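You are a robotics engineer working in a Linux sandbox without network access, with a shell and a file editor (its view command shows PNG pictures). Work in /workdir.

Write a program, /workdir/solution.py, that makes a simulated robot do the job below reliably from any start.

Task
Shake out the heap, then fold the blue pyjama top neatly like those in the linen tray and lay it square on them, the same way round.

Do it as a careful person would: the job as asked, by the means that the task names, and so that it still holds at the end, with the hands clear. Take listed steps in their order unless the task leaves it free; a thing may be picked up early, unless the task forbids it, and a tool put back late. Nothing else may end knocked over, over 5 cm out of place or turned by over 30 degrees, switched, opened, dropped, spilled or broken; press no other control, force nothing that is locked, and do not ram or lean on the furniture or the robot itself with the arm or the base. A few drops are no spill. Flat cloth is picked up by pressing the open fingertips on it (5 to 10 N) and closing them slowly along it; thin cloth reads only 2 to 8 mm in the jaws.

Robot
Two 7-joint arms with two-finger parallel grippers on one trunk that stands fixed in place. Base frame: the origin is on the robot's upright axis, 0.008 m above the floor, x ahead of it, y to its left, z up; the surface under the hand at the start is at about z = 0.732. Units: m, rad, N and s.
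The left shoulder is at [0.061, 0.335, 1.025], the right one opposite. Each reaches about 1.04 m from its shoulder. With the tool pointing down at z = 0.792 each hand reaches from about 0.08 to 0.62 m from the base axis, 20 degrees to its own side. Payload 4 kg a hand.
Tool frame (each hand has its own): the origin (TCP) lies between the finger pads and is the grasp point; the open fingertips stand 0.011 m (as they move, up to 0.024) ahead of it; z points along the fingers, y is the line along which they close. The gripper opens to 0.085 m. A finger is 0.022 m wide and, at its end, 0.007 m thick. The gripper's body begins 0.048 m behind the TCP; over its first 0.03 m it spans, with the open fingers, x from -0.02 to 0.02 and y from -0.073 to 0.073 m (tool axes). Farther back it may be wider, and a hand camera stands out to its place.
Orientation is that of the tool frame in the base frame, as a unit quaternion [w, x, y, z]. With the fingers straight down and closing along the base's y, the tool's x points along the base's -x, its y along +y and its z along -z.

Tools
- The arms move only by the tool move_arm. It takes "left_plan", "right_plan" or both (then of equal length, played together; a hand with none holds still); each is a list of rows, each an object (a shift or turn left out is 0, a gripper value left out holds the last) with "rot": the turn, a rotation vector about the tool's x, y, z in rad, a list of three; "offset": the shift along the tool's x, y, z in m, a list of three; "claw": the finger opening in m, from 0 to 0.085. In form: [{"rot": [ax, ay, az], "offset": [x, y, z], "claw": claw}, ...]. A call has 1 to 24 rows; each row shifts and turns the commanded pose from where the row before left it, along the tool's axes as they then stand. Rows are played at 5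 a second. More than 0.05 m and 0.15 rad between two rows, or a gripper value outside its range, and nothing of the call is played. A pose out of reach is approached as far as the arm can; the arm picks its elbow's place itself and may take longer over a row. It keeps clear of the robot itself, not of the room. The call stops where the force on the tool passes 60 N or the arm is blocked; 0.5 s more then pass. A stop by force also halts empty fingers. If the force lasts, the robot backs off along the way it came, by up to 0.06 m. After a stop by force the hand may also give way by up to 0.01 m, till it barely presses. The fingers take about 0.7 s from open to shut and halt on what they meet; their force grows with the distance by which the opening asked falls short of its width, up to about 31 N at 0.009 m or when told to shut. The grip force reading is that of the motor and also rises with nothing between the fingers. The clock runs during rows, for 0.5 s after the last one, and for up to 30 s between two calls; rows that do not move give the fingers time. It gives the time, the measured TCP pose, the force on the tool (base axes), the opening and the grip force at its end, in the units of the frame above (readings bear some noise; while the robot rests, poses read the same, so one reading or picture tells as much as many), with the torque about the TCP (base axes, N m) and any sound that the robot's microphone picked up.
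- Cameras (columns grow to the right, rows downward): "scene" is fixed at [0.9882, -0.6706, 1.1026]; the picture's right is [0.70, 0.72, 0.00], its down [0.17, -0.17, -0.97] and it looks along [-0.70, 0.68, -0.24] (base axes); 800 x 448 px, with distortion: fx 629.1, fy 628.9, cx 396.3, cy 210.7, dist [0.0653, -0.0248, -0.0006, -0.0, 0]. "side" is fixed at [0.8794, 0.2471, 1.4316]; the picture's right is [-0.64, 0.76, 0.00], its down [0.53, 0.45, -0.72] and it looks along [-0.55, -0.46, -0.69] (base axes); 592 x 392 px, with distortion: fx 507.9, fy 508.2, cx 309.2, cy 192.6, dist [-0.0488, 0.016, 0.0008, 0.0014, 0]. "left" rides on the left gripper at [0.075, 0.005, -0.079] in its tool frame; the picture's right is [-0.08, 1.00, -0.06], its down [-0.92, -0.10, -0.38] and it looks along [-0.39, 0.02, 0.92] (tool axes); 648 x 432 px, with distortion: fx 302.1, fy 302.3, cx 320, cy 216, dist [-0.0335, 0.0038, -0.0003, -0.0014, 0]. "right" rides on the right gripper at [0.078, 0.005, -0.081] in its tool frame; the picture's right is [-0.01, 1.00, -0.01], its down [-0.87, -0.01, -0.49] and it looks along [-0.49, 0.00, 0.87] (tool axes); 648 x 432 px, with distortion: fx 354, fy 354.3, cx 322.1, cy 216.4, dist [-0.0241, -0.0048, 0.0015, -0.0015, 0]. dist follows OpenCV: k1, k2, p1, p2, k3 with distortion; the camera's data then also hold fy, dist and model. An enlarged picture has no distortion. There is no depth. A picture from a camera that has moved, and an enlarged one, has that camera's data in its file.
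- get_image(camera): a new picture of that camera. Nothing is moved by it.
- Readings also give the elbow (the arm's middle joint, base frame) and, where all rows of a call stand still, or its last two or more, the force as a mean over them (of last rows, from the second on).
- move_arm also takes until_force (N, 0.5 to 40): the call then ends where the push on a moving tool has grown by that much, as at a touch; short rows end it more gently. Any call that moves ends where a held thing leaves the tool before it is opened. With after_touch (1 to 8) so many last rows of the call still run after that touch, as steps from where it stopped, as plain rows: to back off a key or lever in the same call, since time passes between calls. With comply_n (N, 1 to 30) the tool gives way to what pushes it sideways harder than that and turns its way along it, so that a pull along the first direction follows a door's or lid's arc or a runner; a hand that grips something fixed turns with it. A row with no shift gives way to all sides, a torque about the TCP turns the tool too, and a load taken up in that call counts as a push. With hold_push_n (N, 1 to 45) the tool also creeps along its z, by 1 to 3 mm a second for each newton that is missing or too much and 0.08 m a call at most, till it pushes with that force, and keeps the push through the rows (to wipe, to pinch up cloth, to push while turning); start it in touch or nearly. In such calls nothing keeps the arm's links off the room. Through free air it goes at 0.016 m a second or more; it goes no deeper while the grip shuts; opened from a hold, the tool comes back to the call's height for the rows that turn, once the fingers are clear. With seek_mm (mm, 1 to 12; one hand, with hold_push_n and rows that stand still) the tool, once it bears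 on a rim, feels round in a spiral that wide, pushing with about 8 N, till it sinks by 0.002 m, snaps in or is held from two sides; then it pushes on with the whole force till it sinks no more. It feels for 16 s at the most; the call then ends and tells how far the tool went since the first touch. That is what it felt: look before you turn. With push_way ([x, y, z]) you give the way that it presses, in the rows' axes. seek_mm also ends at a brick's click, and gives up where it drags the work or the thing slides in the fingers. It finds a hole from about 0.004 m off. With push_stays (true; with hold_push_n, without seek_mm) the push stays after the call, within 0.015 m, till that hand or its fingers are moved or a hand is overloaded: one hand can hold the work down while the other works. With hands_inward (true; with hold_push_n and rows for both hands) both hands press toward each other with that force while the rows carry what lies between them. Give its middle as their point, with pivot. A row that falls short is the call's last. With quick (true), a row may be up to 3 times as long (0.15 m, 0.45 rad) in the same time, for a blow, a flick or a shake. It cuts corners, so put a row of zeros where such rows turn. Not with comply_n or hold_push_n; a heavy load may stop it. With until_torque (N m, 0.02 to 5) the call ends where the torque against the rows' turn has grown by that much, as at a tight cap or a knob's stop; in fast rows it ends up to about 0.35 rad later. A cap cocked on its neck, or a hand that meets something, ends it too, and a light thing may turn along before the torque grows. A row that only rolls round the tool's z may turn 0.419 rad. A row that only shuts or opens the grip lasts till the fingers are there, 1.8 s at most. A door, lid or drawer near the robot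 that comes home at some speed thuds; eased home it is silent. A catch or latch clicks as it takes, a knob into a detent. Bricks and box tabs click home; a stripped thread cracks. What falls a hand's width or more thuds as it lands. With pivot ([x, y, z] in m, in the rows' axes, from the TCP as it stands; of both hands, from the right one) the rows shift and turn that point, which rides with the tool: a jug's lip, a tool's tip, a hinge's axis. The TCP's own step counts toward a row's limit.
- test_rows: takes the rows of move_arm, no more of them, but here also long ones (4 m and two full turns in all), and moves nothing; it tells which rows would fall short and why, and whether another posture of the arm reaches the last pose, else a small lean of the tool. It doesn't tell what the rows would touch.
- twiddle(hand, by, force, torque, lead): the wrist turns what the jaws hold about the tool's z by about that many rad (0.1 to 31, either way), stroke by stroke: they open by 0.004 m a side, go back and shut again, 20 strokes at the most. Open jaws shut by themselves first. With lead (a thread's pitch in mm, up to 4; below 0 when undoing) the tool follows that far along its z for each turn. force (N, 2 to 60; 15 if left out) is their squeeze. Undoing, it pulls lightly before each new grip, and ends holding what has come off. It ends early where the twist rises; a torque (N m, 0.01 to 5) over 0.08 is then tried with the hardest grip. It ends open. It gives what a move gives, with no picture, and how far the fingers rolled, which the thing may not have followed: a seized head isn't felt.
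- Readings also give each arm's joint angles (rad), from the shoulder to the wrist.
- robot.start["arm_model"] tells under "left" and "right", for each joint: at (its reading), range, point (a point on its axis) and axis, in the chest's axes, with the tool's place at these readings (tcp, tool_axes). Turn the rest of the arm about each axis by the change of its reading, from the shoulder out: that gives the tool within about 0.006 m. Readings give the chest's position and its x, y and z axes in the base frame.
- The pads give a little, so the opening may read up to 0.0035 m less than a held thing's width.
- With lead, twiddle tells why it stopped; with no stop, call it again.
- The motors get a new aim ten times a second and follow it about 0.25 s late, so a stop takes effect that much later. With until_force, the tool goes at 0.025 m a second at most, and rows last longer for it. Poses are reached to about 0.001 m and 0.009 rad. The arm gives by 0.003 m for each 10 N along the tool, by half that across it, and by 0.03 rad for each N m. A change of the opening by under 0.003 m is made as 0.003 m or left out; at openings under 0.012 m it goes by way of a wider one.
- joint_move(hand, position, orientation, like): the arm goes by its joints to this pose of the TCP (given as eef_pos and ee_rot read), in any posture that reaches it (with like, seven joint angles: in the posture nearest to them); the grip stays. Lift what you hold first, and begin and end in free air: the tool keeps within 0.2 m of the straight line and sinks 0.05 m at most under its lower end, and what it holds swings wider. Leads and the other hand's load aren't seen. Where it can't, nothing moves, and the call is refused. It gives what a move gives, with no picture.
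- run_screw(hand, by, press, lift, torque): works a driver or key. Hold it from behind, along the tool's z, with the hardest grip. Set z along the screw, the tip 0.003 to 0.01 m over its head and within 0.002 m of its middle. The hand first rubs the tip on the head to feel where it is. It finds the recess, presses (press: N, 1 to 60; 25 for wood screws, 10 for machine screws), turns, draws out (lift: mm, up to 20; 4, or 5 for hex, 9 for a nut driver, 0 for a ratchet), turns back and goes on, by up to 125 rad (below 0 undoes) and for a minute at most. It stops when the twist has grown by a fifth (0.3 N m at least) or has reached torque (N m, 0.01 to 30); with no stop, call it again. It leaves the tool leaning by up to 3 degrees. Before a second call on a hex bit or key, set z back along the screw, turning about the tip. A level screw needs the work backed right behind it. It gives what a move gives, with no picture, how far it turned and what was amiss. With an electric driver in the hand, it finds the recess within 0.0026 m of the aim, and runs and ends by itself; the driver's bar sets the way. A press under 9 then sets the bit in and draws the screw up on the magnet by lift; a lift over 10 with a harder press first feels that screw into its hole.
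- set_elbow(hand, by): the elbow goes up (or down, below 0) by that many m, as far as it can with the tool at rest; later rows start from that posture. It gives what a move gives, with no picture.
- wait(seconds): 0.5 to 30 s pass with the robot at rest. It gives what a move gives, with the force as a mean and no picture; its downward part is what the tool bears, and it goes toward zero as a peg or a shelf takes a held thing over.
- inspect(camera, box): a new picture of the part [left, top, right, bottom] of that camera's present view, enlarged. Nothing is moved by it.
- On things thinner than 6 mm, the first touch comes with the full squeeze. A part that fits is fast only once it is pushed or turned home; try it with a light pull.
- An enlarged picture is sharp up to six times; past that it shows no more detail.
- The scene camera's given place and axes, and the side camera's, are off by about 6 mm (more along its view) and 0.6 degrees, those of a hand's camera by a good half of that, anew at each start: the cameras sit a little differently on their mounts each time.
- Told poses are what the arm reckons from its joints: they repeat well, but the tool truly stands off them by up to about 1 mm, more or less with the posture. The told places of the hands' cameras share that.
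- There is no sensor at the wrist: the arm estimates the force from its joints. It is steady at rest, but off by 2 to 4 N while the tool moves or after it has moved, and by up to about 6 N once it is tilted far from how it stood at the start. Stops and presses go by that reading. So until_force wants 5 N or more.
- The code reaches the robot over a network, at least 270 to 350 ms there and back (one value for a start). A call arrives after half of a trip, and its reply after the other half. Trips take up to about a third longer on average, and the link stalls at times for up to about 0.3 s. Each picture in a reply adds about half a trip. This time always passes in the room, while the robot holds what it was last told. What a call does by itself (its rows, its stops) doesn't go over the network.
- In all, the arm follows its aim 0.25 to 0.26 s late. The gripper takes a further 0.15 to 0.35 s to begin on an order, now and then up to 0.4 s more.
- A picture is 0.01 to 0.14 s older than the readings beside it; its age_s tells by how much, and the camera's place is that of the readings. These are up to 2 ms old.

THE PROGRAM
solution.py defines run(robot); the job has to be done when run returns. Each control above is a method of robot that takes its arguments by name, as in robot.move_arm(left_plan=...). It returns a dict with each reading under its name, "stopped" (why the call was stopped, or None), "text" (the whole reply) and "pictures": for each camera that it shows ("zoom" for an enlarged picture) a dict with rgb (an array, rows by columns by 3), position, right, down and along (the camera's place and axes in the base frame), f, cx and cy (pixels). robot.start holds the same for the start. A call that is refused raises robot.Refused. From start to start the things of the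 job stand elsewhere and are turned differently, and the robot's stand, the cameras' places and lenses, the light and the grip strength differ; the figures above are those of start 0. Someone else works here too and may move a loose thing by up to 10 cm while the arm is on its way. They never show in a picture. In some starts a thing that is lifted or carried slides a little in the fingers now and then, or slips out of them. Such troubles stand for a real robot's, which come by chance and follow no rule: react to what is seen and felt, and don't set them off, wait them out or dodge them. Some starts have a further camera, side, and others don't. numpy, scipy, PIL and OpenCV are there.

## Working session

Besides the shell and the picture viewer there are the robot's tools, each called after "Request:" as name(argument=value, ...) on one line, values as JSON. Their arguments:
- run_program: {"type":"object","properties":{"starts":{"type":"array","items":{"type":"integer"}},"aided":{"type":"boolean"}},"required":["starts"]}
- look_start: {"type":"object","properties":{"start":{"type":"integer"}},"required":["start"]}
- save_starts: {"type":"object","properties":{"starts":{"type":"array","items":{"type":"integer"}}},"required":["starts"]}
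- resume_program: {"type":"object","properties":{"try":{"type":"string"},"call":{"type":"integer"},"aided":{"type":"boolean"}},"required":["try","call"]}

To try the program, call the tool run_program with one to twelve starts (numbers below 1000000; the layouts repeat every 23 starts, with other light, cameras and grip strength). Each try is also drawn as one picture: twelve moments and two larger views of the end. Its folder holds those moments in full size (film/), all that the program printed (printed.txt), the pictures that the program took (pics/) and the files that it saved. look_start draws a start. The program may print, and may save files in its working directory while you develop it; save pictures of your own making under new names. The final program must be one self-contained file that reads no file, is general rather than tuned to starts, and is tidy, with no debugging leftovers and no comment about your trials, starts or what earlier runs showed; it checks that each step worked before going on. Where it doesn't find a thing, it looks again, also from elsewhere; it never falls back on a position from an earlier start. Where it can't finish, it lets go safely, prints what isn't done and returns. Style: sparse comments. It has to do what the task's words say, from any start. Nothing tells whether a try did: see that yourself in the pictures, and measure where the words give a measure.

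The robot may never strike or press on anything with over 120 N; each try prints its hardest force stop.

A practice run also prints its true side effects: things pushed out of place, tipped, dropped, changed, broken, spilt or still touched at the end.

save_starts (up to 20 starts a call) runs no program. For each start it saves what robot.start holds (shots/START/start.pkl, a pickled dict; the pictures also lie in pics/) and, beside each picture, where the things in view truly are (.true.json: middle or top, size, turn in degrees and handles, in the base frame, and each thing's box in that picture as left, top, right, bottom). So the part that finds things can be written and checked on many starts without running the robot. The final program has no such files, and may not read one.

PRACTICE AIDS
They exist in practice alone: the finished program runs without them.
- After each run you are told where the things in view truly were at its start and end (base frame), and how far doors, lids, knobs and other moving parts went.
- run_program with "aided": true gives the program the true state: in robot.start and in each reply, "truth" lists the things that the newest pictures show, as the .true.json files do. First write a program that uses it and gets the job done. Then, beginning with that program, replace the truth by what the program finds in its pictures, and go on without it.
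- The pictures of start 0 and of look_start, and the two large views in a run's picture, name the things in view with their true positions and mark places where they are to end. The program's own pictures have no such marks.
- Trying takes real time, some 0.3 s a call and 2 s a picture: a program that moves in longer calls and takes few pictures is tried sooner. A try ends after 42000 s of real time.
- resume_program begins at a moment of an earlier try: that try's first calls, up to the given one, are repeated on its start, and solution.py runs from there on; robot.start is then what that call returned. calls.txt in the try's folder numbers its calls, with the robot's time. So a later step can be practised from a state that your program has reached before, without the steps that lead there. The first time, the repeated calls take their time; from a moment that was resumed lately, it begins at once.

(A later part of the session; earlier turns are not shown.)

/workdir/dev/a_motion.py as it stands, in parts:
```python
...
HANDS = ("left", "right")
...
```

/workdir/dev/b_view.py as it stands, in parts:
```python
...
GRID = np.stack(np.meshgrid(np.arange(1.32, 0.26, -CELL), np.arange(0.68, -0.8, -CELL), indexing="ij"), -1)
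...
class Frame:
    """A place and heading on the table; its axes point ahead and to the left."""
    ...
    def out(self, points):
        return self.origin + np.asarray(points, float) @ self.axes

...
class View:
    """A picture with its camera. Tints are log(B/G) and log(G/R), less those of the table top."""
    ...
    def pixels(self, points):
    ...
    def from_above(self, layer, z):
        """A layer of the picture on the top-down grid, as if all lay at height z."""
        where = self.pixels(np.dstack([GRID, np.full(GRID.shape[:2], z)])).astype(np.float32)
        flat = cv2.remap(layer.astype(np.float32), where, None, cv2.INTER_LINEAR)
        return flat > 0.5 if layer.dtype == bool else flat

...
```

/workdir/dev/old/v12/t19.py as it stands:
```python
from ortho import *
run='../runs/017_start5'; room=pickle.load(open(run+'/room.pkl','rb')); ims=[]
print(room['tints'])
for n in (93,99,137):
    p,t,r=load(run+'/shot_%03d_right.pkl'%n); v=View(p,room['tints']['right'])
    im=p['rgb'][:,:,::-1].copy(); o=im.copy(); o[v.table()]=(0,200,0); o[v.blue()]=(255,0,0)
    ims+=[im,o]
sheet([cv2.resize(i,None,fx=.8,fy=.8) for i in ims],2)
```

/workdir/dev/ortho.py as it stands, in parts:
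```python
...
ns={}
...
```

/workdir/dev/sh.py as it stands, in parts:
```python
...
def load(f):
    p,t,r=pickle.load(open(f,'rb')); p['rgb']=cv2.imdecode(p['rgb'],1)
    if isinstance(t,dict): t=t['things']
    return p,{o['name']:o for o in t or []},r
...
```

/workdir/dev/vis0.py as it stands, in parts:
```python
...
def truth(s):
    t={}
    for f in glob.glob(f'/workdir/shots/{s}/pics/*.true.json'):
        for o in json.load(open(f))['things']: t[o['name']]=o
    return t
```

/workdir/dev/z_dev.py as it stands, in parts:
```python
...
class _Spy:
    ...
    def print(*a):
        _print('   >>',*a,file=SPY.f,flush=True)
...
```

Request:
run_program(starts=[20,21,22,139,142,143,145,148,151,154,156,157])

```text
start 20: the program ran to its end; ended at 993 s after 357 calls; force stops 0; side effects: none; picture: runs/038_start20/film.png
truly, at the start (base frame, m): blue pyjama top middle [0.603, 0.006, 0.775], its own corners (two of the hem, then the upper outer ends) [[0.55, -0.045, 0.74], [0.571, 0.005, 0.762], [0.656, -0.004, 0.74], [0.566, 0.065, 0.74]], the middle of its top edge [0.61, 0.033, 0.74], 17% lying open; wash tub middle [0.755, 0.36, 0.784], turned -77.0 degrees; folded green pyjama top middle [0.616, -0.398, 0.775], turned -80.0 degrees
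truly, at the end (base frame, m): blue pyjama top middle [0.607, -0.394, 0.798], its own corners (two of the hem, then the upper outer ends) [[0.678, -0.352, 0.789], [0.671, -0.384, 0.788], [0.647, -0.354, 0.802], [0.671, -0.379, 0.79]], the middle of its top edge [0.717, -0.37, 0.787], 27% lying open
Trying again: the top does not lie neatly on the pile

start 21: the program ran to its end; ended at 494 s after 189 calls; force stops 0; side effects: none; picture: runs/038_start21/film.png
truly, at the start (base frame, m): blue pyjama top middle [0.642, -0.084, 0.766], its own corners (two of the hem, then the upper outer ends) [[0.652, -0.041, 0.732], [0.668, -0.092, 0.733], [0.642, -0.2, 0.732], [0.587, -0.04, 0.732]], the middle of its top edge [0.639, -0.113, 0.788], 18% lying open; folded green pyjama top middle [0.582, -0.467, 0.767], turned -114.0 degrees; folded pink pyjama top middle [0.576, -0.472, 0.746], turned -117.0 degrees; linen tray middle [0.578, -0.471, 0.737], turned -116.0 degrees
truly, at the end (base frame, m): blue pyjama top middle [0.569, -0.46, 0.792], its own corners (two of the hem, then the upper outer ends) [[0.663, -0.465, 0.784], [0.617, -0.51, 0.779], [0.646, -0.459, 0.797], [0.589, -0.484, 0.787]], the middle of its top edge [0.678, -0.507, 0.781], 29% lying open

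start 22: the program ran to its end; ended at 1021 s after 349 calls; force stops 0; side effects: none; picture: runs/038_start22/film.png
truly, at the start (base frame, m): blue pyjama top middle [0.639, -0.032, 0.779], its own corners (two of the hem, then the upper outer ends) [[0.575, -0.02, 0.749], [0.615, -0.019, 0.75], [0.69, -0.028, 0.749], [0.578, 0.018, 0.749]], the middle of its top edge [0.666, 0.018, 0.75], 18% lying open; folded green pyjama top middle [0.65, -0.437, 0.784], turned -93.0 degrees; folded pink pyjama top middle [0.648, -0.448, 0.763], turned -96.0 degrees; linen tray middle [0.648, -0.442, 0.753], turned -94.0 degrees; wash tub middle [0.812, 0.257, 0.793], turned -89.0 degrees
truly, at the end (base frame, m): blue pyjama top middle [0.637, -0.43, 0.808], its own corners (two of the hem, then the upper outer ends) [[0.722, -0.407, 0.799], [0.696, -0.449, 0.805], [0.678, -0.427, 0.811], [0.659, -0.426, 0.814]], the middle of its top edge [0.757, -0.445, 0.796], 27% lying open
Trying again: a side was not folded straight
Trying again: a side was not folded straight

start 139: the program ran to its end; ended at 564 s after 199 calls; force stops 0; side effects: none; picture: runs/038_start139/film.png
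truly, at the start (base frame, m): blue pyjama top middle [0.591, -0.058, 0.773], its own corners (two of the hem, then the upper outer ends) [[0.508, -0.096, 0.744], [0.53, -0.057, 0.744], [0.557, 0.04, 0.748], [0.648, -0.113, 0.745]], the middle of its top edge [0.619, 0.013, 0.759], 22% lying open; folded green pyjama top middle [0.601, -0.392, 0.779], turned -112.0 degrees; folded pink pyjama top middle [0.596, -0.396, 0.758], turned -115.0 degrees; linen tray middle [0.598, -0.396, 0.748], turned -114.0 degrees
truly, at the end (base frame, m): blue pyjama top middle [0.591, -0.387, 0.803], its own corners (two of the hem, then the upper outer ends) [[0.686, -0.388, 0.791], [0.633, -0.447, 0.797], [0.645, -0.372, 0.805], [0.602, -0.441, 0.807]], the middle of its top edge [0.705, -0.428, 0.792], 27% lying open

start 142: the program ran to its end; ended at 477 s after 181 calls; force stops 0; side effects: none; picture: runs/038_start142/film.png
truly, at the start (base frame, m): blue pyjama top middle [0.589, -0.024, 0.767], its own corners (two of the hem, then the upper outer ends) [[0.644, 0.014, 0.74], [0.575, -0.023, 0.74], [0.522, -0.119, 0.74], [0.468, -0.038, 0.745]], the middle of its top edge [0.604, -0.049, 0.784], 21% lying open; wash tub middle [0.806, 0.307, 0.784], turned -86.0 degrees; folded green pyjama top middle [0.608, -0.401, 0.775], turned -88.0 degrees
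truly, at the end (base frame, m): blue pyjama top middle [0.602, -0.408, 0.798], its own corners (two of the hem, then the upper outer ends) [[0.683, -0.385, 0.793], [0.664, -0.444, 0.79], [0.648, -0.364, 0.803], [0.646, -0.445, 0.797]], the middle of its top edge [0.723, -0.395, 0.788], 27% lying open

start 143: the program ran to its end; ended at 1002 s after 482 calls; force stops 0; side effects: none; picture: runs/038_start143/film.png
truly, at the start (base frame, m): blue pyjama top middle [0.625, -0.078, 0.774], its own corners (two of the hem, then the upper outer ends) [[0.719, -0.053, 0.751], [0.628, -0.063, 0.751], [0.476, -0.03, 0.75], [0.7, -0.138, 0.75]], the middle of its top edge [0.53, -0.063, 0.755], 25% lying open; folded green pyjama top middle [0.676, -0.424, 0.785], turned -65.0 degrees; folded pink pyjama top middle [0.679, -0.433, 0.764], turned -68.0 degrees; linen tray middle [0.677, -0.429, 0.755], turned -67.0 degrees
truly, at the end (base frame, m): blue pyjama top middle [0.625, -0.078, 0.774], its own corners (two of the hem, then the upper outer ends) [[0.719, -0.053, 0.751], [0.628, -0.063, 0.751], [0.476, -0.03, 0.75], [0.7, -0.138, 0.75]], the middle of its top edge [0.53, -0.063, 0.755], 25% lying open
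Trying again: the tub is not where it should be
Trying again: the tub is not where it should be
Trying again: the tub is not where it should be
Trying again: the tub is not where it should be
Trying again: the tub is not where it should be
Trying again: the tub is not where it should be
Trying again: the tub is not where it should be
Trying again: the tub is not where it should be
Not done: the top does not lie neatly folded on the pile
Not done: the tub is not where it should be

start 145: the program ran to its end; ended at 888 s after 320 calls; force stops 0; side effects: none; picture: runs/038_start145/film.png
truly, at the start (base frame, m): blue pyjama top middle [0.603, -0.003, 0.78], its own corners (two of the hem, then the upper outer ends) [[0.588, 0.056, 0.749], [0.609, 0.018, 0.75], [0.638, -0.035, 0.749], [0.489, -0.003, 0.749]], the middle of its top edge [0.64, -0.055, 0.767], 20% lying open; folded green pyjama top middle [0.645, -0.317, 0.784], turned -78.0 degrees; folded pink pyjama top middle [0.648, -0.322, 0.763], turned -80.0 degrees; linen tray middle [0.645, -0.323, 0.754], turned -79.0 degrees
truly, at the end (base frame, m): blue pyjama top middle [0.628, -0.312, 0.809], its own corners (two of the hem, then the upper outer ends) [[0.697, -0.281, 0.8], [0.678, -0.341, 0.801], [0.684, -0.295, 0.806], [0.669, -0.328, 0.8]], the middle of its top edge [0.747, -0.278, 0.798], 29% lying open
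Trying again: the top does not lie as it was folded

start 148: the program ran to its end; ended at 441 s after 168 calls; force stops 0; side effects: none; picture: runs/038_start148/film.png
truly, at the start (base frame, m): blue pyjama top middle [0.609, -0.024, 0.777], its own corners (two of the hem, then the upper outer ends) [[0.57, -0.015, 0.748], [0.643, -0.002, 0.748], [0.679, -0.015, 0.751], [0.59, 0.066, 0.748]], the middle of its top edge [0.692, -0.022, 0.765], 20% lying open; folded green pyjama top middle [0.696, -0.407, 0.783], turned -85.0 degrees; wash tub middle [0.755, 0.329, 0.792], turned -98.0 degrees; folded pink pyjama top middle [0.695, -0.415, 0.762], turned -88.0 degrees; linen tray middle [0.695, -0.412, 0.752], turned -86.0 degrees
truly, at the end (base frame, m): blue pyjama top middle [0.695, -0.411, 0.804], its own corners (two of the hem, then the upper outer ends) [[0.774, -0.347, 0.801], [0.756, -0.43, 0.801], [0.752, -0.375, 0.804], [0.744, -0.447, 0.804]], the middle of its top edge [0.809, -0.392, 0.795], 28% lying open

start 151: the program ran to its end; ended at 444 s after 167 calls; force stops 0; side effects: none; picture: runs/038_start151/film.png
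truly, at the start (base frame, m): blue pyjama top middle [0.652, 0.081, 0.765], its own corners (two of the hem, then the upper outer ends) [[0.706, 0.095, 0.745], [0.689, 0.119, 0.732], [0.573, 0.104, 0.732], [0.718, 0.125, 0.732]], the middle of its top edge [0.675, 0.059, 0.735], 16% lying open
truly, at the end (base frame, m): blue pyjama top middle [0.693, -0.351, 0.791], its own corners (two of the hem, then the upper outer ends) [[0.774, -0.365, 0.785], [0.756, -0.391, 0.789], [0.729, -0.32, 0.793], [0.718, -0.418, 0.794]], the middle of its top edge [0.811, -0.368, 0.779], 27% lying open

start 154: the program ran to its end; ended at 57 s after 32 calls; force stops 0; side effects: none; picture: runs/038_start154/film.png
truly, at the start (base frame, m): blue pyjama top middle [0.634, -0.022, 0.768], its own corners (two of the hem, then the upper outer ends) [[0.653, -0.097, 0.739], [0.631, -0.046, 0.74], [0.566, 0.031, 0.739], [0.709, -0.03, 0.739]], the middle of its top edge [0.609, 0.041, 0.748], 19% lying open; folded green pyjama top middle [0.663, -0.348, 0.774], turned -93.0 degrees; folded pink pyjama top middle [0.661, -0.36, 0.753], turned -96.0 degrees; linen tray middle [0.662, -0.353, 0.743], turned -94.0 degrees; wash tub middle [0.789, 0.329, 0.783], turned -89.0 degrees
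truly, at the end (base frame, m): blue pyjama top middle [0.634, -0.022, 0.768], its own corners (two of the hem, then the upper outer ends) [[0.653, -0.097, 0.739], [0.631, -0.046, 0.74], [0.566, 0.031, 0.739], [0.709, -0.03, 0.739]], the middle of its top edge [0.609, 0.041, 0.748], 19% lying open
Not done: the folded tops were not found

start 156: the program ran to its end; ended at 1225 s after 448 calls; force stops 0; side effects: none; picture: runs/038_start156/film.png
truly, at the start (base frame, m): blue pyjama top middle [0.657, -0.081, 0.776], its own corners (two of the hem, then the upper outer ends) [[0.627, -0.108, 0.747], [0.666, -0.096, 0.786], [0.693, -0.189, 0.747], [0.599, -0.009, 0.747]], the middle of its top edge [0.733, -0.116, 0.751], 19% lying open; folded green pyjama top middle [0.632, -0.445, 0.782], turned -112.0 degrees; folded pink pyjama top middle [0.627, -0.45, 0.761], turned -115.0 degrees; linen tray middle [0.629, -0.449, 0.751], turned -114.0 degrees
truly, at the end (base frame, m): blue pyjama top middle [0.621, -0.431, 0.806], its own corners (two of the hem, then the upper outer ends) [[0.705, -0.451, 0.798], [0.678, -0.486, 0.796], [0.691, -0.425, 0.805], [0.662, -0.449, 0.804]], the middle of its top edge [0.733, -0.455, 0.794], 28% lying open
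Trying again: the top does not lie neatly on the pile
Trying again: the top does not lie neatly on the pile

start 157: the program ran to its end; ended at 760 s after 259 calls; force stops 0; side effects: none; picture: runs/038_start157/film.png
truly, at the start (base frame, m): blue pyjama top middle [0.607, -0.072, 0.768], its own corners (two of the hem, then the upper outer ends) [[0.545, -0.07, 0.741], [0.579, -0.08, 0.741], [0.688, -0.146, 0.741], [0.506, -0.07, 0.74]], the middle of its top edge [0.676, -0.07, 0.743], 20% lying open; folded green pyjama top middle [0.662, -0.453, 0.776], turned -105.0 degrees; folded pink pyjama top middle [0.658, -0.462, 0.754], turned -108.0 degrees; linen tray middle [0.659, -0.458, 0.745], turned -106.0 degrees
truly, at the end (base frame, m): blue pyjama top middle [0.654, -0.448, 0.799], its own corners (two of the hem, then the upper outer ends) [[0.749, -0.44, 0.789], [0.701, -0.517, 0.798], [0.701, -0.426, 0.804], [0.68, -0.474, 0.799]], the middle of its top edge [0.761, -0.486, 0.788], 26% lying open
Trying again: the top slipped from the fingers
```

```bash
cd /workdir/dev; cat sh.py; ls ../runs/038_start154/pics | grep png | tr '\n' ' '; echo; ls ../runs/038_start143/pics | grep png | head -30 | tr '\n' ' '; sed -n 18,45p ../runs/038_start143/calls.txt | tr '\n' ';'; python3 sh.py 5 380 $(ls ../runs/038_start154/pics/*.png | grep -v -e scene -e side)
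```

```text
import sys,glob,pickle,cv2,numpy as np,os
def load(f):
    p,t,r=pickle.load(open(f,'rb')); p['rgb']=cv2.imdecode(p['rgb'],1)
    if isinstance(t,dict): t=t['things']
    return p,{o['name']:o for o in t or []},r
def sheet(ims,cols,out='/workdir/view/a.jpg'):
    H=max(i.shape[0] for i in ims);W=max(i.shape[1] for i in ims)
    ims=[np.pad(i,((0,H-i.shape[0]),(0,W-i.shape[1]),(0,0))) for i in ims]
    while len(ims)%cols: ims.append(ims[0]*0)
    cv2.imwrite(out,np.vstack([np.hstack(ims[i:i+cols]) for i in range(0,len(ims),cols)]),[1,88])
if __name__=='__main__':
    cols=int(sys.argv[1]);w=int(sys.argv[2]);ims=[]
    for f in sys.argv[3:]:
        im=load(f)[0]['rgb'][:,:,::-1] if f.endswith('pkl') else cv2.imread(f)
        im=cv2.resize(im,(w,w*im.shape[0]//im.shape[1]),interpolation=cv2.INTER_AREA)
        cv2.putText(im,f.split('start')[-1].replace('shot_','')[:-4],(3,14),0,.5,(0,0,255),1)
        ims.append(im)
    sheet(ims,cols)
000_left.png 000_right.png 000_scene.png 000_side.png 001_left.png 002_right.png 007_left.png 008_right.png 014_left.png 017_right.png 019_right.png 021_right.png 024_right.png 026_right.png 028_right.png 031_right.png 033_right.png 035_right.png 038_right.png 
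000_left.png 000_right.png 000_scene.png 000_side.png 001_left.png 002_right.png 007_left.png 008_right.png 014_left.png 017_right.png 019_right.png 022_left.png 024_left.png 033_left.png 035_left.png 043_left.png 046_left.png 055_left.png 058_left.png 064_left.png 067_left.png 073_left.png 075_left.png 085_left.png 087_left.png 090_left.png 093_left.png 100_left.png 102_left.png 110_left.png 18 41.1 s move_arm;19 41.5 s get_image;20 44.1 s move_arm;21 49.0 s move_arm;22 51.0 s move_arm;23 53.8 s move_arm;24 56.0 s move_arm;25 56.3 s get_image;26 58.5 s move_arm;27 58.8 s get_image;28 61.8 s move_arm;29 65.8 s move_arm;30 68.7 s move_arm;31 70.9 s move_arm;32 72.9 s move_arm;33 73.2 s get_image;34 74.6 s move_arm;35 75.0 s get_image;36 77.2 s move_arm;37 81.4 s move_arm;38 83.8 s move_arm;39 86.0 s move_arm;40 88.6 s move_arm;41 92.3 s joint_move;42 92.7 s get_image;43 94.1 s move_arm;44 94.4 s get_image;45 97.6 s move_arm;
```

View /workdir/view/a.jpg

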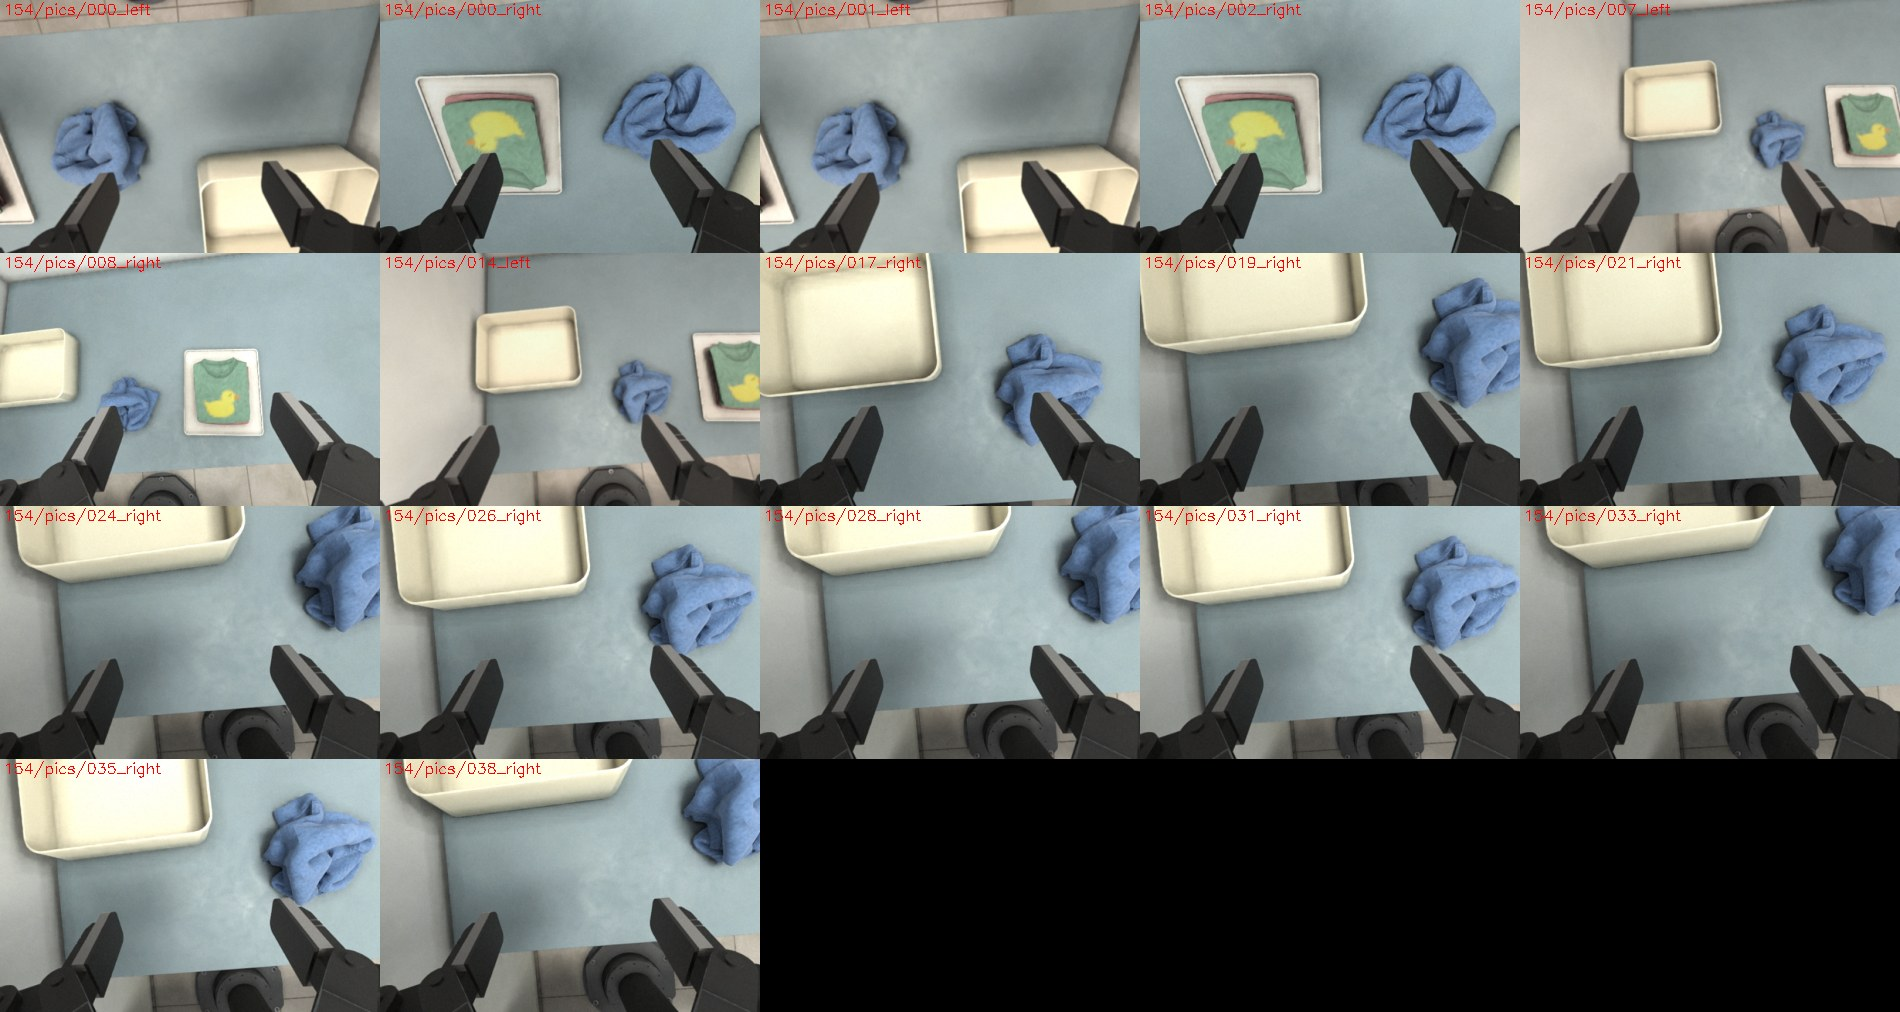

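```bash
cd /workdir/dev; python3 sh.py 4 470 $(ls ../runs/038_start143/pics/*.png | grep -v -e scene -e side | sed -n '5,16p'); cat t19.py t22.py t23.py
```

```text
from data import *
def job(run):
    room=pickle.load(open(run+'/room.pkl','rb'))
    b=ns['Hands'].__new__(ns['Hands']); b.z=room['z']; b.depth=room['depth']; b.corner=Frame(*room['corner']); b.lane=Frame(*room['lane']); p=room['pile']; b.pile=Pile(Frame(p[0],p[1]),p[2],room['z']+.043); b.tints=room['tints']; return b
if __name__=='__main__':
  run='../runs/018_start33'; b=job(run); ims=[]; print(b.tints)
  for n in (126,144,146):
    p,t,r=load(run+'/shot_%03d_right.pkl'%n); v=View(p,b.tints['right'])
    im=p['rgb'][:,:,::-1].copy(); o=im.copy(); o[v.table()]=(0,200,0); o[v.blue()]=(255,0,0); o[v.yellow()]=(0,0,255)
    f=b.pile_print(v)
    if f: im[f[1]]//=2; im[f[0]]=(0,0,255)
    ims+=[im,o]
    print(v.tint[120,230 if n<146 else 370],v.tint[180,230 if n<146 else 370],v.rgb[180,230 if n<146 else 370])
  sheet([cv2.resize(i,None,fx=.6,fy=.6) for i in ims[::2]+ims[1::2]],3)
"""re-exposed pictures: t22.py what level runs"""
from t19 import *
np.set_printoptions(precision=0,suppress=True,linewidth=200)
ns['print']=lambda *a:0
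what,level=sys.argv[1],float(sys.argv[2])
def measure(run,level):
    b=job(run); ref=job(run); fs=sorted(glob.glob(run+'/shot_*.pkl')); T=open(run+'/log.txt').read().split('\n')
    def before(key,h): return [run+'/shot_%03d_%s.pkl'%(int(re.match(r'#(\d+)',T[i-1]).group(1)),h) for i,l in enumerate(T) if '>> '+key in l and 'get_image' in T[i-1]]
    by={h:[f for f in fs if f.endswith(h+'.pkl')] for h in HANDS}; gain={}
    for h in HANDS:
        v=View(load(by[h][1])[0],b.tints[h]); gain[h]=level/np.median(v.light[v.table()]) if level else 1
    def pic(f):
        p=load(f)[0]; p['rgb']=np.clip(p['rgb']*float(gain[f.split('_')[-1][:-4]]),0,255).astype(np.uint8); return p
    def V(f): b.picture=lambda c:pic(f); return b.view(f.split('_')[-1][:-4])
    b.tints={}; views={h:V(by[h][1]) for h in HANDS}; views['left']=V(by['left'][2]); out={}
    def tr(name,f):
        try: out[name]=np.array(f(),float)
        except Exception as e: out[name]=np.array([np.nan])
    box=lambda f,s:[*f.origin*1000,f.head,*s*1000]
    def table(): b.find_table(views); r=[*b.corner.origin*1000,b.corner.head,b.depth*1000]; b.corner,b.depth=ref.corner,ref.depth; return r
    if 'T' in what: tr('table',table)
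    low=[f for f in by['right'][2:] if abs(pickle.load(open(f,'rb'))[0]['position'][2]-b.z-.45)<.03]
    for k in (0,len(low)-2):
        def pile():
            it=itertools.cycle(low[k:k+2]); b.view_from=lambda *a:V(next(it)); b.pile=ref.pile; b.find_pile([]); return box(*b.pile[:2])+[b.pile.top*1000]
        if 'p' in what: tr('pile%d'%k,pile)
    b.pile=ref.pile
    if 'b' in what:
        for k,f in enumerate(before('tub','left')[:4]): tr('tub%d'%k,lambda:box(*b.tub_in(V(f))))
    if 't' in what:
        for k,f in enumerate(before('tray','right')[:4]):
            v=V(f); b.view_from=lambda *a:v; b.pile=ref.pile._replace(frame=Frame(v.origin[:2]+[.06,0],ref.pile.frame.head)); tr('tray%d'%k,lambda:box(*b.find_tray()))
    def sil(fs,z):
        s=b.silhouette([V(f) for f in fs],z); return box(*box_round(outline(s.mask),0))+list(s.mark*1000 if s.mark is not None else [0,0])
    if 's' in what:
        for k,pair in enumerate(looks(run)[2][-3:]): tr('look%d'%k,lambda:sil(pair,b.z+.006))
        for f in before('untidy','right')[:1]: tr('packet',lambda:sil([f],b.z+.055))
    return out
if __name__=='__main__':
  for run in sys.argv[3:]:
    a=measure(run,0)
    if not level: print(run[-7:],*(f'{k}{v}' for k,v in a.items())); continue
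    c=measure(run,level); print(run[-7:],*(f'{k}{c[k]-a[k]}' for k in a if not np.abs(c[k]-a[k]).max()<7),flush=True)
from t19 import *
ims=[]
for a in sys.argv[1:]:
    run,k=a.split(':'); run='../runs/'+run; b=job(run); T=open(run+'/log.txt').read().split('\n')
    n=[int(re.match(r'#(\d+)',T[i-1]).group(1)) for i,l in enumerate(T) if '>> tub' in l][int(k)]
    p=load(run+'/shot_%03d_left.pkl'%n)[0]; v=View(p,b.tints['left']); im=p['rgb'][:,:,::-1].copy(); o=im.copy()
    o[v.tint[...,1]<-.05]=(0,160,255); o[v.light>251]=(0,0,255); o[v.table()]=(0,200,0); f=b.tub_in(v)
    if f:
        q=f[0].out(f[1]/2*[[1,1],[1,-1],[-1,-1],[-1,1]]); cv2.polylines(im,[v.pixels(np.c_[q,[b.z+.09]*4]).astype(np.int32)],True,(0,0,255),1)
    cv2.putText(im,a,(3,20),0,.7,(0,0,255),2); ims.append(cv2.resize(np.vstack([im,o]),None,fx=.5,fy=.5,interpolation=cv2.INTER_AREA))
sheet(ims,min(len(ims),5))
```

View /workdir/view/a.jpg

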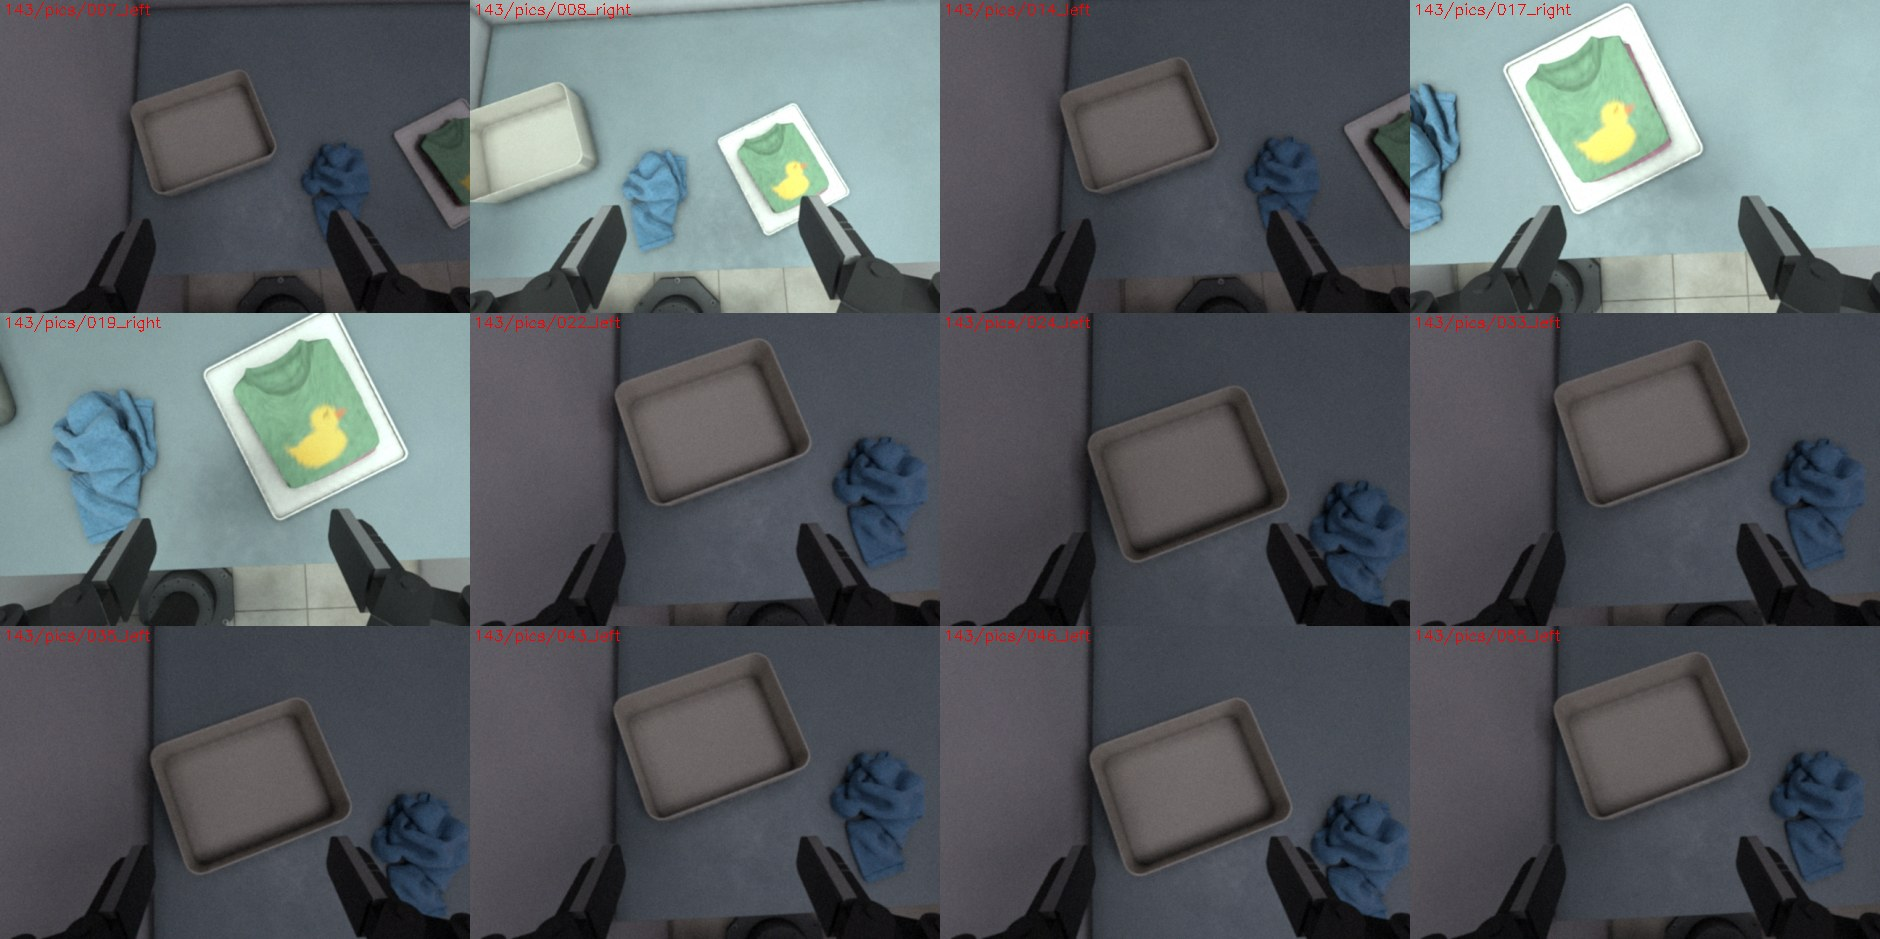

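Request:
save_starts(starts=[2000,2001,2002,2003,2004,2005,2006,2007,2008,2009,2010,2011,2012,2013,2014,2015,2016,2017,2018,2019])

```text
shots/2000: start.pkl, pics/000_scene.true.json, pics/000_right.true.json, pics/000_left.true.json, pics/000_side.true.json
shots/2001: start.pkl, pics/000_scene.true.json, pics/000_right.true.json, pics/000_left.true.json, pics/000_side.true.json
shots/2002: start.pkl, pics/000_scene.true.json, pics/000_right.true.json, pics/000_left.true.json, pics/000_side.true.json
shots/2003: start.pkl, pics/000_scene.true.json, pics/000_right.true.json, pics/000_left.true.json, pics/000_side.true.json
shots/2004: start.pkl, pics/000_scene.true.json, pics/000_right.true.json, pics/000_left.true.json, pics/000_side.true.json
shots/2005: start.pkl, pics/000_scene.true.json, pics/000_right.true.json, pics/000_left.true.json, pics/000_side.true.json
shots/2006: start.pkl, pics/000_scene.true.json, pics/000_right.true.json, pics/000_left.true.json, pics/000_side.true.json
shots/2007: start.pkl, pics/000_scene.true.json, pics/000_right.true.json, pics/000_left.true.json, pics/000_side.true.json
shots/2008: start.pkl, pics/000_scene.true.json, pics/000_right.true.json, pics/000_left.true.json, pics/000_side.true.json
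shots/2009: start.pkl, pics/000_scene.true.json, pics/000_right.true.json, pics/000_left.true.json, pics/000_side.true.json
shots/2010: start.pkl, pics/000_scene.true.json, pics/000_right.true.json, pics/000_left.true.json, pics/000_side.true.json
shots/2011: start.pkl, pics/000_scene.true.json, pics/000_right.true.json, pics/000_left.true.json, pics/000_side.true.json
shots/2012: start.pkl, pics/000_scene.true.json, pics/000_right.true.json, pics/000_left.true.json, pics/000_side.true.json
shots/2013: start.pkl, pics/000_scene.true.json, pics/000_right.true.json, pics/000_left.true.json, pics/000_side.true.json
shots/2014: start.pkl, pics/000_scene.true.json, pics/000_right.true.json, pics/000_left.true.json, pics/000_side.true.json
shots/2015: start.pkl, pics/000_scene.true.json, pics/000_right.true.json, pics/000_left.true.json, pics/000_side.true.json
shots/2016: start.pkl, pics/000_scene.true.json, pics/000_right.true.json, pics/000_left.true.json, pics/000_side.true.json
shots/2017: start.pkl, pics/000_scene.true.json, pics/000_right.true.json, pics/000_left.true.json, pics/000_side.true.json
shots/2018: start.pkl, pics/000_scene.true.json, pics/000_right.true.json, pics/000_left.true.json, pics/000_side.true.json
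shots/2019: start.pkl, pics/000_scene.true.json, pics/000_right.true.json, pics/000_left.true.json, pics/000_side.true.json
```

```bash
cd /workdir/dev; ls ../shots | wc -l; ls ../shots/2000 ../shots/2000/pics; cat ../shots/2000/pics/000_right.true.json | head -c 1500; echo; cat t18.py t21.py vis0.py data.py | head -90
```

```text
125
../shots/2000:
pics
start.pkl

../shots/2000/pics:
000_left.json
000_left.png
000_left.true.json
000_right.json
000_right.png
000_right.true.json
000_scene.json
000_scene.png
000_scene.true.json
000_side.json
000_side.png
000_side.true.json
{"time_s": 0.0, "things": [{"name": "blue pyjama top", "centre": [0.639, -0.032, 0.779], "corners": [[0.724, -0.092, 0.79], [0.646, 0.084, 0.749], [0.539, -0.008, 0.758], [0.632, -0.125, 0.749]], "top_z": 0.859, "own_corners": [[0.575, -0.02, 0.749], [0.615, -0.019, 0.75], [0.69, -0.028, 0.749], [0.578, 0.018, 0.749]], "lies_open": 0.18, "neck": [0.666, 0.018, 0.75], "box": [439, 211, 625, 359]}, {"name": "folded green pyjama top", "centre": [0.65, -0.437, 0.784], "size": [0.189, 0.229, 0.021], "yaw": -93.0, "tilt": 0, "foot_top_z": [0.774, 0.794], "box": [109, 178, 258, 342]}, {"name": "folded pink pyjama top", "centre": [0.648, -0.448, 0.763], "size": [0.189, 0.229, 0.021], "yaw": -96.0, "tilt": 0, "foot_top_z": [0.75, 0.775], "box": [119, 166, 260, 276]}, {"name": "linen tray", "centre": [0.648, -0.442, 0.753], "size": [0.26, 0.3, 0.011], "yaw": -94.0, "tilt": 0, "foot_top_z": [0.748, 0.759], "box": [80, 128, 304, 359]}, {"name": "wash tub", "centre": [0.812, 0.257, 0.793], "size": [0.32, 0.25, 0.09], "yaw": -89.0, "tilt": 0, "foot_top_z": [0.748, 0.838], "box": [567, 330, 661, 439]}]}
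"""collar, tub and tray measures on stored shots"""
from data import *
exec(open('e_job.py').read(),ns); ns['PEEK']=lambda:0
np.set_printoptions(precision=3,suppress=True,linewidth=200)
for run in sys.argv[2:]:
    room=pickle.load(open(run+'/room.pkl','rb'))
    b=ns['Job'].__new__(ns['Job']); b.z=room['z']; b.depth=room['depth']; b.corner=Frame(*room['corner']); b.lane=Frame(*room['lane']); p=room['pile']; P=b.pile=Pile(Frame(p[0],p[1]),p[2],room['z']+.043)
    T=open(run+'/log.txt').read().split('\n')
    def before(key): return [(int(re.match(r'#(\d+)',T[i-1]).group(1)),l) for i,l in enumerate(T) if '>> '+key in l and T[i-1][0]=='#']
    def V(n,h):
        p,t,r=load(run+'/shot_%03d_%s.pkl'%(n,h)); return View(p,room['tints'][h]),t
    out=[]
    if 'c' in sys.argv[1]:
        for n,l in before('untidy'):
            v,t=V(n,'right'); s=b.silhouette([v],b.pile.top+.012)
            out.append('collar %.0f true %.0f'%(collar_middle(s.mask,P.frame)*1000,P.frame.into(t['blue pyjama top']['neck'])[1]*1000))
    if 'b' in sys.argv[1]:
        for n,l in before('tub')[:2]:
            v,t=V(n,'left'); f,s=b.tub_in(v); out.append(f"tub {f.origin} {f.head} {s}")
    if 't' in sys.argv[1]:
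        for n,l in before('tray')[-3:]:
            v,t=V(n,'right'); o=t.get('linen tray') or [o for k,o in t.items() if 'folded' in k][0]
            b.pile=P._replace(frame=Frame(o['centre'],P.frame.head)); b.view_from=lambda *a:v; f,s=b.find_tray()
            out.append(f"tray {f.origin-o['centre'][:2]} {f.head-o['yaw']-90:.0f} {s}")
    print(run[-7:],*out,sep=' | ')
from t19 import *
KW.update(res=0.0013,u=(-0.02,0.5),v=(-0.13,0.13))
ims=[]
for run in sorted(glob.glob('../runs/018_start*'))+sorted(glob.glob('../runs/017_start*')):
    b=job(run); room,lane,L=looks(run); T=open(run+'/log.txt').read().split('\n')
    for i,l in enumerate(T):
        if 'fell over' in l or ('>> edge' in l and float(l.replace('[',' ').split()[3])>.0105):
            j=i
            while 'camera=right' not in T[j]: j-=1
            n=int(re.match(r'#(\d+)',T[j]).group(1)); pair=[run+'/shot_%03d_%s.pkl'%k for k in((n-1,'left'),(n,'right'))]
            s=b.silhouette([View(load(f)[0],b.tints[h]) for h,f in zip(HANDS,pair)],b.z+.006)
            im=ortho(pair[1],room,lane,**KW); draw(im,lane,outline(s.mask),(0,0,255),True)
            if s.mark is not None: draw(im,lane,[s.mark],(0,0,0))
            cv2.putText(im,l[11:].replace('0.0','')[:28],(2,392),0,.4,(0,0,255),1)
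            ims.append(im)
print(len(ims)); sheet(ims,8)
import numpy as np, cv2, pickle, json, glob
def project(p,P):
    d=np.asarray(P,float)-p['position']
    z=d@p['along']; zz=np.maximum(z,1e-3)
    x=d@p['right']/zz; y=d@p['down']/zz
    k=p.get('dist'); r2=x*x+y*y
    if k is not None:
        s=1+k[0]*r2+k[1]*r2*r2
        x,y=x*s+2*k[2]*x*y+k[3]*(r2+2*x*x), y*s+k[2]*(r2+2*y*y)+2*k[3]*x*y
    u=p['f']*x+p['cx']; v=p.get('fy',p['f'])*y+p['cy']
    bad=(z<0.01)|(r2>2.6)
    return np.where(bad,-1e4,u),np.where(bad,-1e4,v)
def ortho(p,z,x0=0.1,x1=1.3,y0=-1.0,y1=0.8,res=0.004):
    X,Y=np.meshgrid(np.arange(x1,x0,-res),np.arange(y1,y0,-res),indexing='ij')
    u,v=project(p,np.stack([X,Y,np.full_like(X,z)],-1))
    return cv2.remap(p['rgb'],u.astype('f4'),v.astype('f4'),cv2.INTER_LINEAR)
def truth(s):
    t={}
    for f in glob.glob(f'/workdir/shots/{s}/pics/*.true.json'):
        for o in json.load(open(f))['things']: t[o['name']]=o
    return t
"""Collect the silhouettes of all looks: python3 data.py run..."""
from ortho import *
for f in('b2_shirt.py','c_room.py','d_hands.py'): exec(open('/workdir/dev/'+f).read(),ns)
globals().update({k:v for k,v in ns.items() if not k.startswith('__')})
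DB='/workdir/dev/looks.pkl'
D=pickle.load(open(DB,'rb')) if os.path.exists(DB) else {}
def un(d): return np.unpackbits(d['mask'])[:GRID.shape[0]*GRID.shape[1]].reshape(GRID.shape[:2])>0
def draw(im,lane,pts,col,closed=False,r=6):
    a=lane.into(np.array(pts)); p=np.c_[(KW['v'][1]-a[:,1])/KW['res'],(KW['u'][1]-a[:,0])/KW['res']]
    if closed: cv2.polylines(im,[np.round(p*8).astype(np.int32)],True,col,1,cv2.LINE_AA,3)
    else:
        for q in p: cv2.circle(im,tuple(int(x) for x in q),r,col,2)
if __name__=='__main__':
  for run in sys.argv[1:]:
    if not os.path.exists(run+'/room.pkl'): continue
    room,lane,L=looks(run)
    for pair in L:
        key=pair[0].split('runs/')[1]
        if key in D: continue
        b=Hands.__new__(Hands); b.corner=Frame(*room['corner']); b.depth=room['depth']; s=b.silhouette([View(load(f)[0],room['tints'][h]) for h,f in zip(HANDS,pair)],room['z']+.006)
        D[key]=dict(mask=np.packbits(s.mask),mark=np.zeros((0,2)) if s.mark is None else np.tile(s.mark,(501,1)).astype(np.float32),truth=load(pair[0])[1].get('blue pyjama top'),room=room,pair=pair)
  pickle.dump(D,open(DB,'wb')); print(len(D))
```

```bash
cd /workdir/dev; cat > fin.py <<'E'
"""pictures of any run or saved start"""
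from data import *
import json
exec(''.join(l for l in open('/workdir/dev/e_job.py') if '# DBG' not in l),ns); ns['print']=lambda *a:0
np.set_printoptions(precision=2,suppress=True,linewidth=200)
def pic(f):
    p=json.load(open(f[:-4]+'.json')); p['rgb']=cv2.imread(f)[:,:,::-1].copy(); return p
def starts():
    d={}
    for r in sorted(glob.glob('../runs/0*_start*'))[::-1]+glob.glob('../shots/*'):
        if os.path.exists(r+'/pics/000_left.png') and os.path.exists(r+'/pics/000_scene.png'): d[int(re.findall(r'\d+',r)[-1])]=r
    return dict(sorted(d.items()))
E
python3 - <<'E'
from fin import *
R=[]
for s,r in starts().items():
    for k,c in enumerate(('left','right','scene')):
        v=View(pic(f'{r}/pics/000_{c}.png'))
        l=v.from_above(v.light,.738); a=(np.abs(GRID-[.6,-.1])<[.12,.45]).all(2)&(l>0.6*np.median(v.light))
        t=v.from_above(v.tint,.738)[a][::40]; al=spatial.distance.cdist(t,t)<.02; m=al[al.sum(1).argmax()]
        R.append([s,k,np.median(l[a][::40][m]),np.median(v.light),np.percentile(v.light,65),*t[m].mean(0)])
R=np.array(R); np.save('levels.npy',R)
for k in range(3):
    Q=R[R[:,1]==k]; print(k,len(Q)); print(np.percentile(np.c_[Q[:,2:],Q[:,3]/Q[:,2]],[0,1,5,25,50,75,95,99,100],axis=0).T); print(Q[np.argsort(Q[:,2])[:8]][:,[0,2]].T)
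E
```

```text
0 148
[[ 79.11 123.39 131.84 150.97 164.99 180.78 197.4  216.39 231.85]
 [ 72.81 123.67 131.13 148.1  162.04 170.81 185.83 199.57 218.57]
 [ 77.51 130.23 138.84 158.01 171.74 181.71 199.71 216.45 235.87]
 [ -0.17  -0.14  -0.12  -0.07  -0.03   0.01   0.06   0.09   0.14]
 [ -0.05  -0.04  -0.03   0.02   0.06   0.08   0.14   0.18   0.2 ]
 [  0.83   0.84   0.88   0.93   0.97   1.     1.04   1.07   1.09]]
[[ 143.     59.   2002.    132.     18.     98.     72.    128.  ]
 [  79.11  122.46  124.45  127.62  128.47  129.88  130.34  131.75]]
1 148
[[110.35 116.56 128.26 148.98 161.85 176.31 199.7  213.24 227.97]
 [117.77 119.84 129.87 147.93 161.26 174.55 194.2  206.32 223.54]
 [122.6  124.82 134.25 153.05 167.08 180.93 202.16 214.71 233.05]
 [ -0.14  -0.14  -0.1   -0.06  -0.02   0.01   0.06   0.08   0.13]
 [ -0.09  -0.07  -0.02   0.03   0.06   0.1    0.15   0.19   0.21]
 [  0.9    0.91   0.95   0.98   1.     1.02   1.04   1.06   1.13]]
[[2000.      3.   2003.      7.   2002.     18.     94.   5000.  ]
 [ 110.35  116.2   116.96  123.26  125.44  126.17  127.83  127.87]]
2 148
[[102.53 114.13 124.29 144.57 158.91 174.22 205.07 224.3  237.1 ]
 [105.05 116.42 125.86 145.99 156.46 167.01 187.33 198.39 199.21]
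 [115.29 128.21 141.11 159.9  172.09 182.55 206.71 218.49 221.6 ]
 [ -0.14  -0.14  -0.12  -0.07  -0.02   0.01   0.06   0.08   0.09]
 [ -0.11  -0.06  -0.02   0.02   0.06   0.09   0.15   0.19   0.2 ]
 [  0.69   0.75   0.81   0.92   0.98   1.04   1.16   1.27   1.31]]
[[ 128.     72.   2003.   5000.   2002.    108.     35.     98.  ]
 [ 102.53  113.4   114.95  115.    117.2   119.69  120.28  123.86]]
```

```bash
cd /workdir/dev; cat > t29.py <<'E'
from fin import *
import vis0,collections
L={(int(r[0]),int(r[1])):r for r in np.load('levels.npy')}; S=collections.defaultdict(list)
TR={}
for s in map(int,os.listdir('../shots')): TR.setdefault(s%23,{}).update(vis0.truth(s))
for s,r in starts().items():
    t=TR[s%23]
    for k,c in enumerate(HANDS):
        if (s,k) not in L: continue
        v=View(pic(f'{r}/pics/000_{c}.png'),L[s,k][5:7]); lev=np.median(v.light)
        def samp(name,o,pts,z,sel=None):
            P=Frame(o['centre'],o.get('yaw',0)+90).out(pts); px=np.round(v.pixels(np.c_[P,np.full(len(P),z)])).astype(int)
            px=px[(px>=0).all(1)&(px<v.light.shape[::-1]).all(1)]; a=np.c_[v.tint[px[:,1],px[:,0]],v.light[px[:,1],px[:,0]]/lev]
            a=a[a[:,2]>(.3 if name=='blue' else .8 if name!='green' else .6)]
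            if len(a)>.6*len(pts): m=np.median(a,0); S[name].append([s,m[0],m[1],m[0]+m[1],m[0]+.4*m[1],np.hypot(*m[:2]),m[2]])
        box=lambda a,b,c,d:np.array(list(itertools.product(np.linspace(a,b,8),np.linspace(c,d,8))))
        g=t['folded green pyjama top']; samp('green',g,box(.03,.05,-.06,.06),g['foot_top_z'][1]); samp('duck',g,box(-.055,-.035,-.02,.02),g['foot_top_z'][1])
        o=t['blue pyjama top']; samp('blue',o,box(-.03,.03,-.03,.03),o['centre'][2]+.02)
        if 'linen tray' in t: o=t['linen tray']; samp('tray',o,box(-.137,-.13,-.1,.1),o['centre'][2])
        if 'wash tub' in t: o=t['wash tub']; samp('tub',o,box(-.03,.05,-.1,.1),o['foot_top_z'][0])
for n,a in S.items():
    a=np.array(a); print(n,len(a))
    for i,nm in enumerate(['t0','t1','sum','bluestat','norm','shade'],1): print('   %-8s'%nm,np.percentile(a[:,i],[0,2,50,98,100]),int(a[a[:,i].argmin(),0]),int(a[a[:,i].argmax(),0]))
E
python3 t29.py
```

```text
Traceback (most recent call last):
  File "/workdir/dev/t29.py", line 7, in <module>
    t=TR[s%23]
      ~~^^^^^^
KeyError: 20
```

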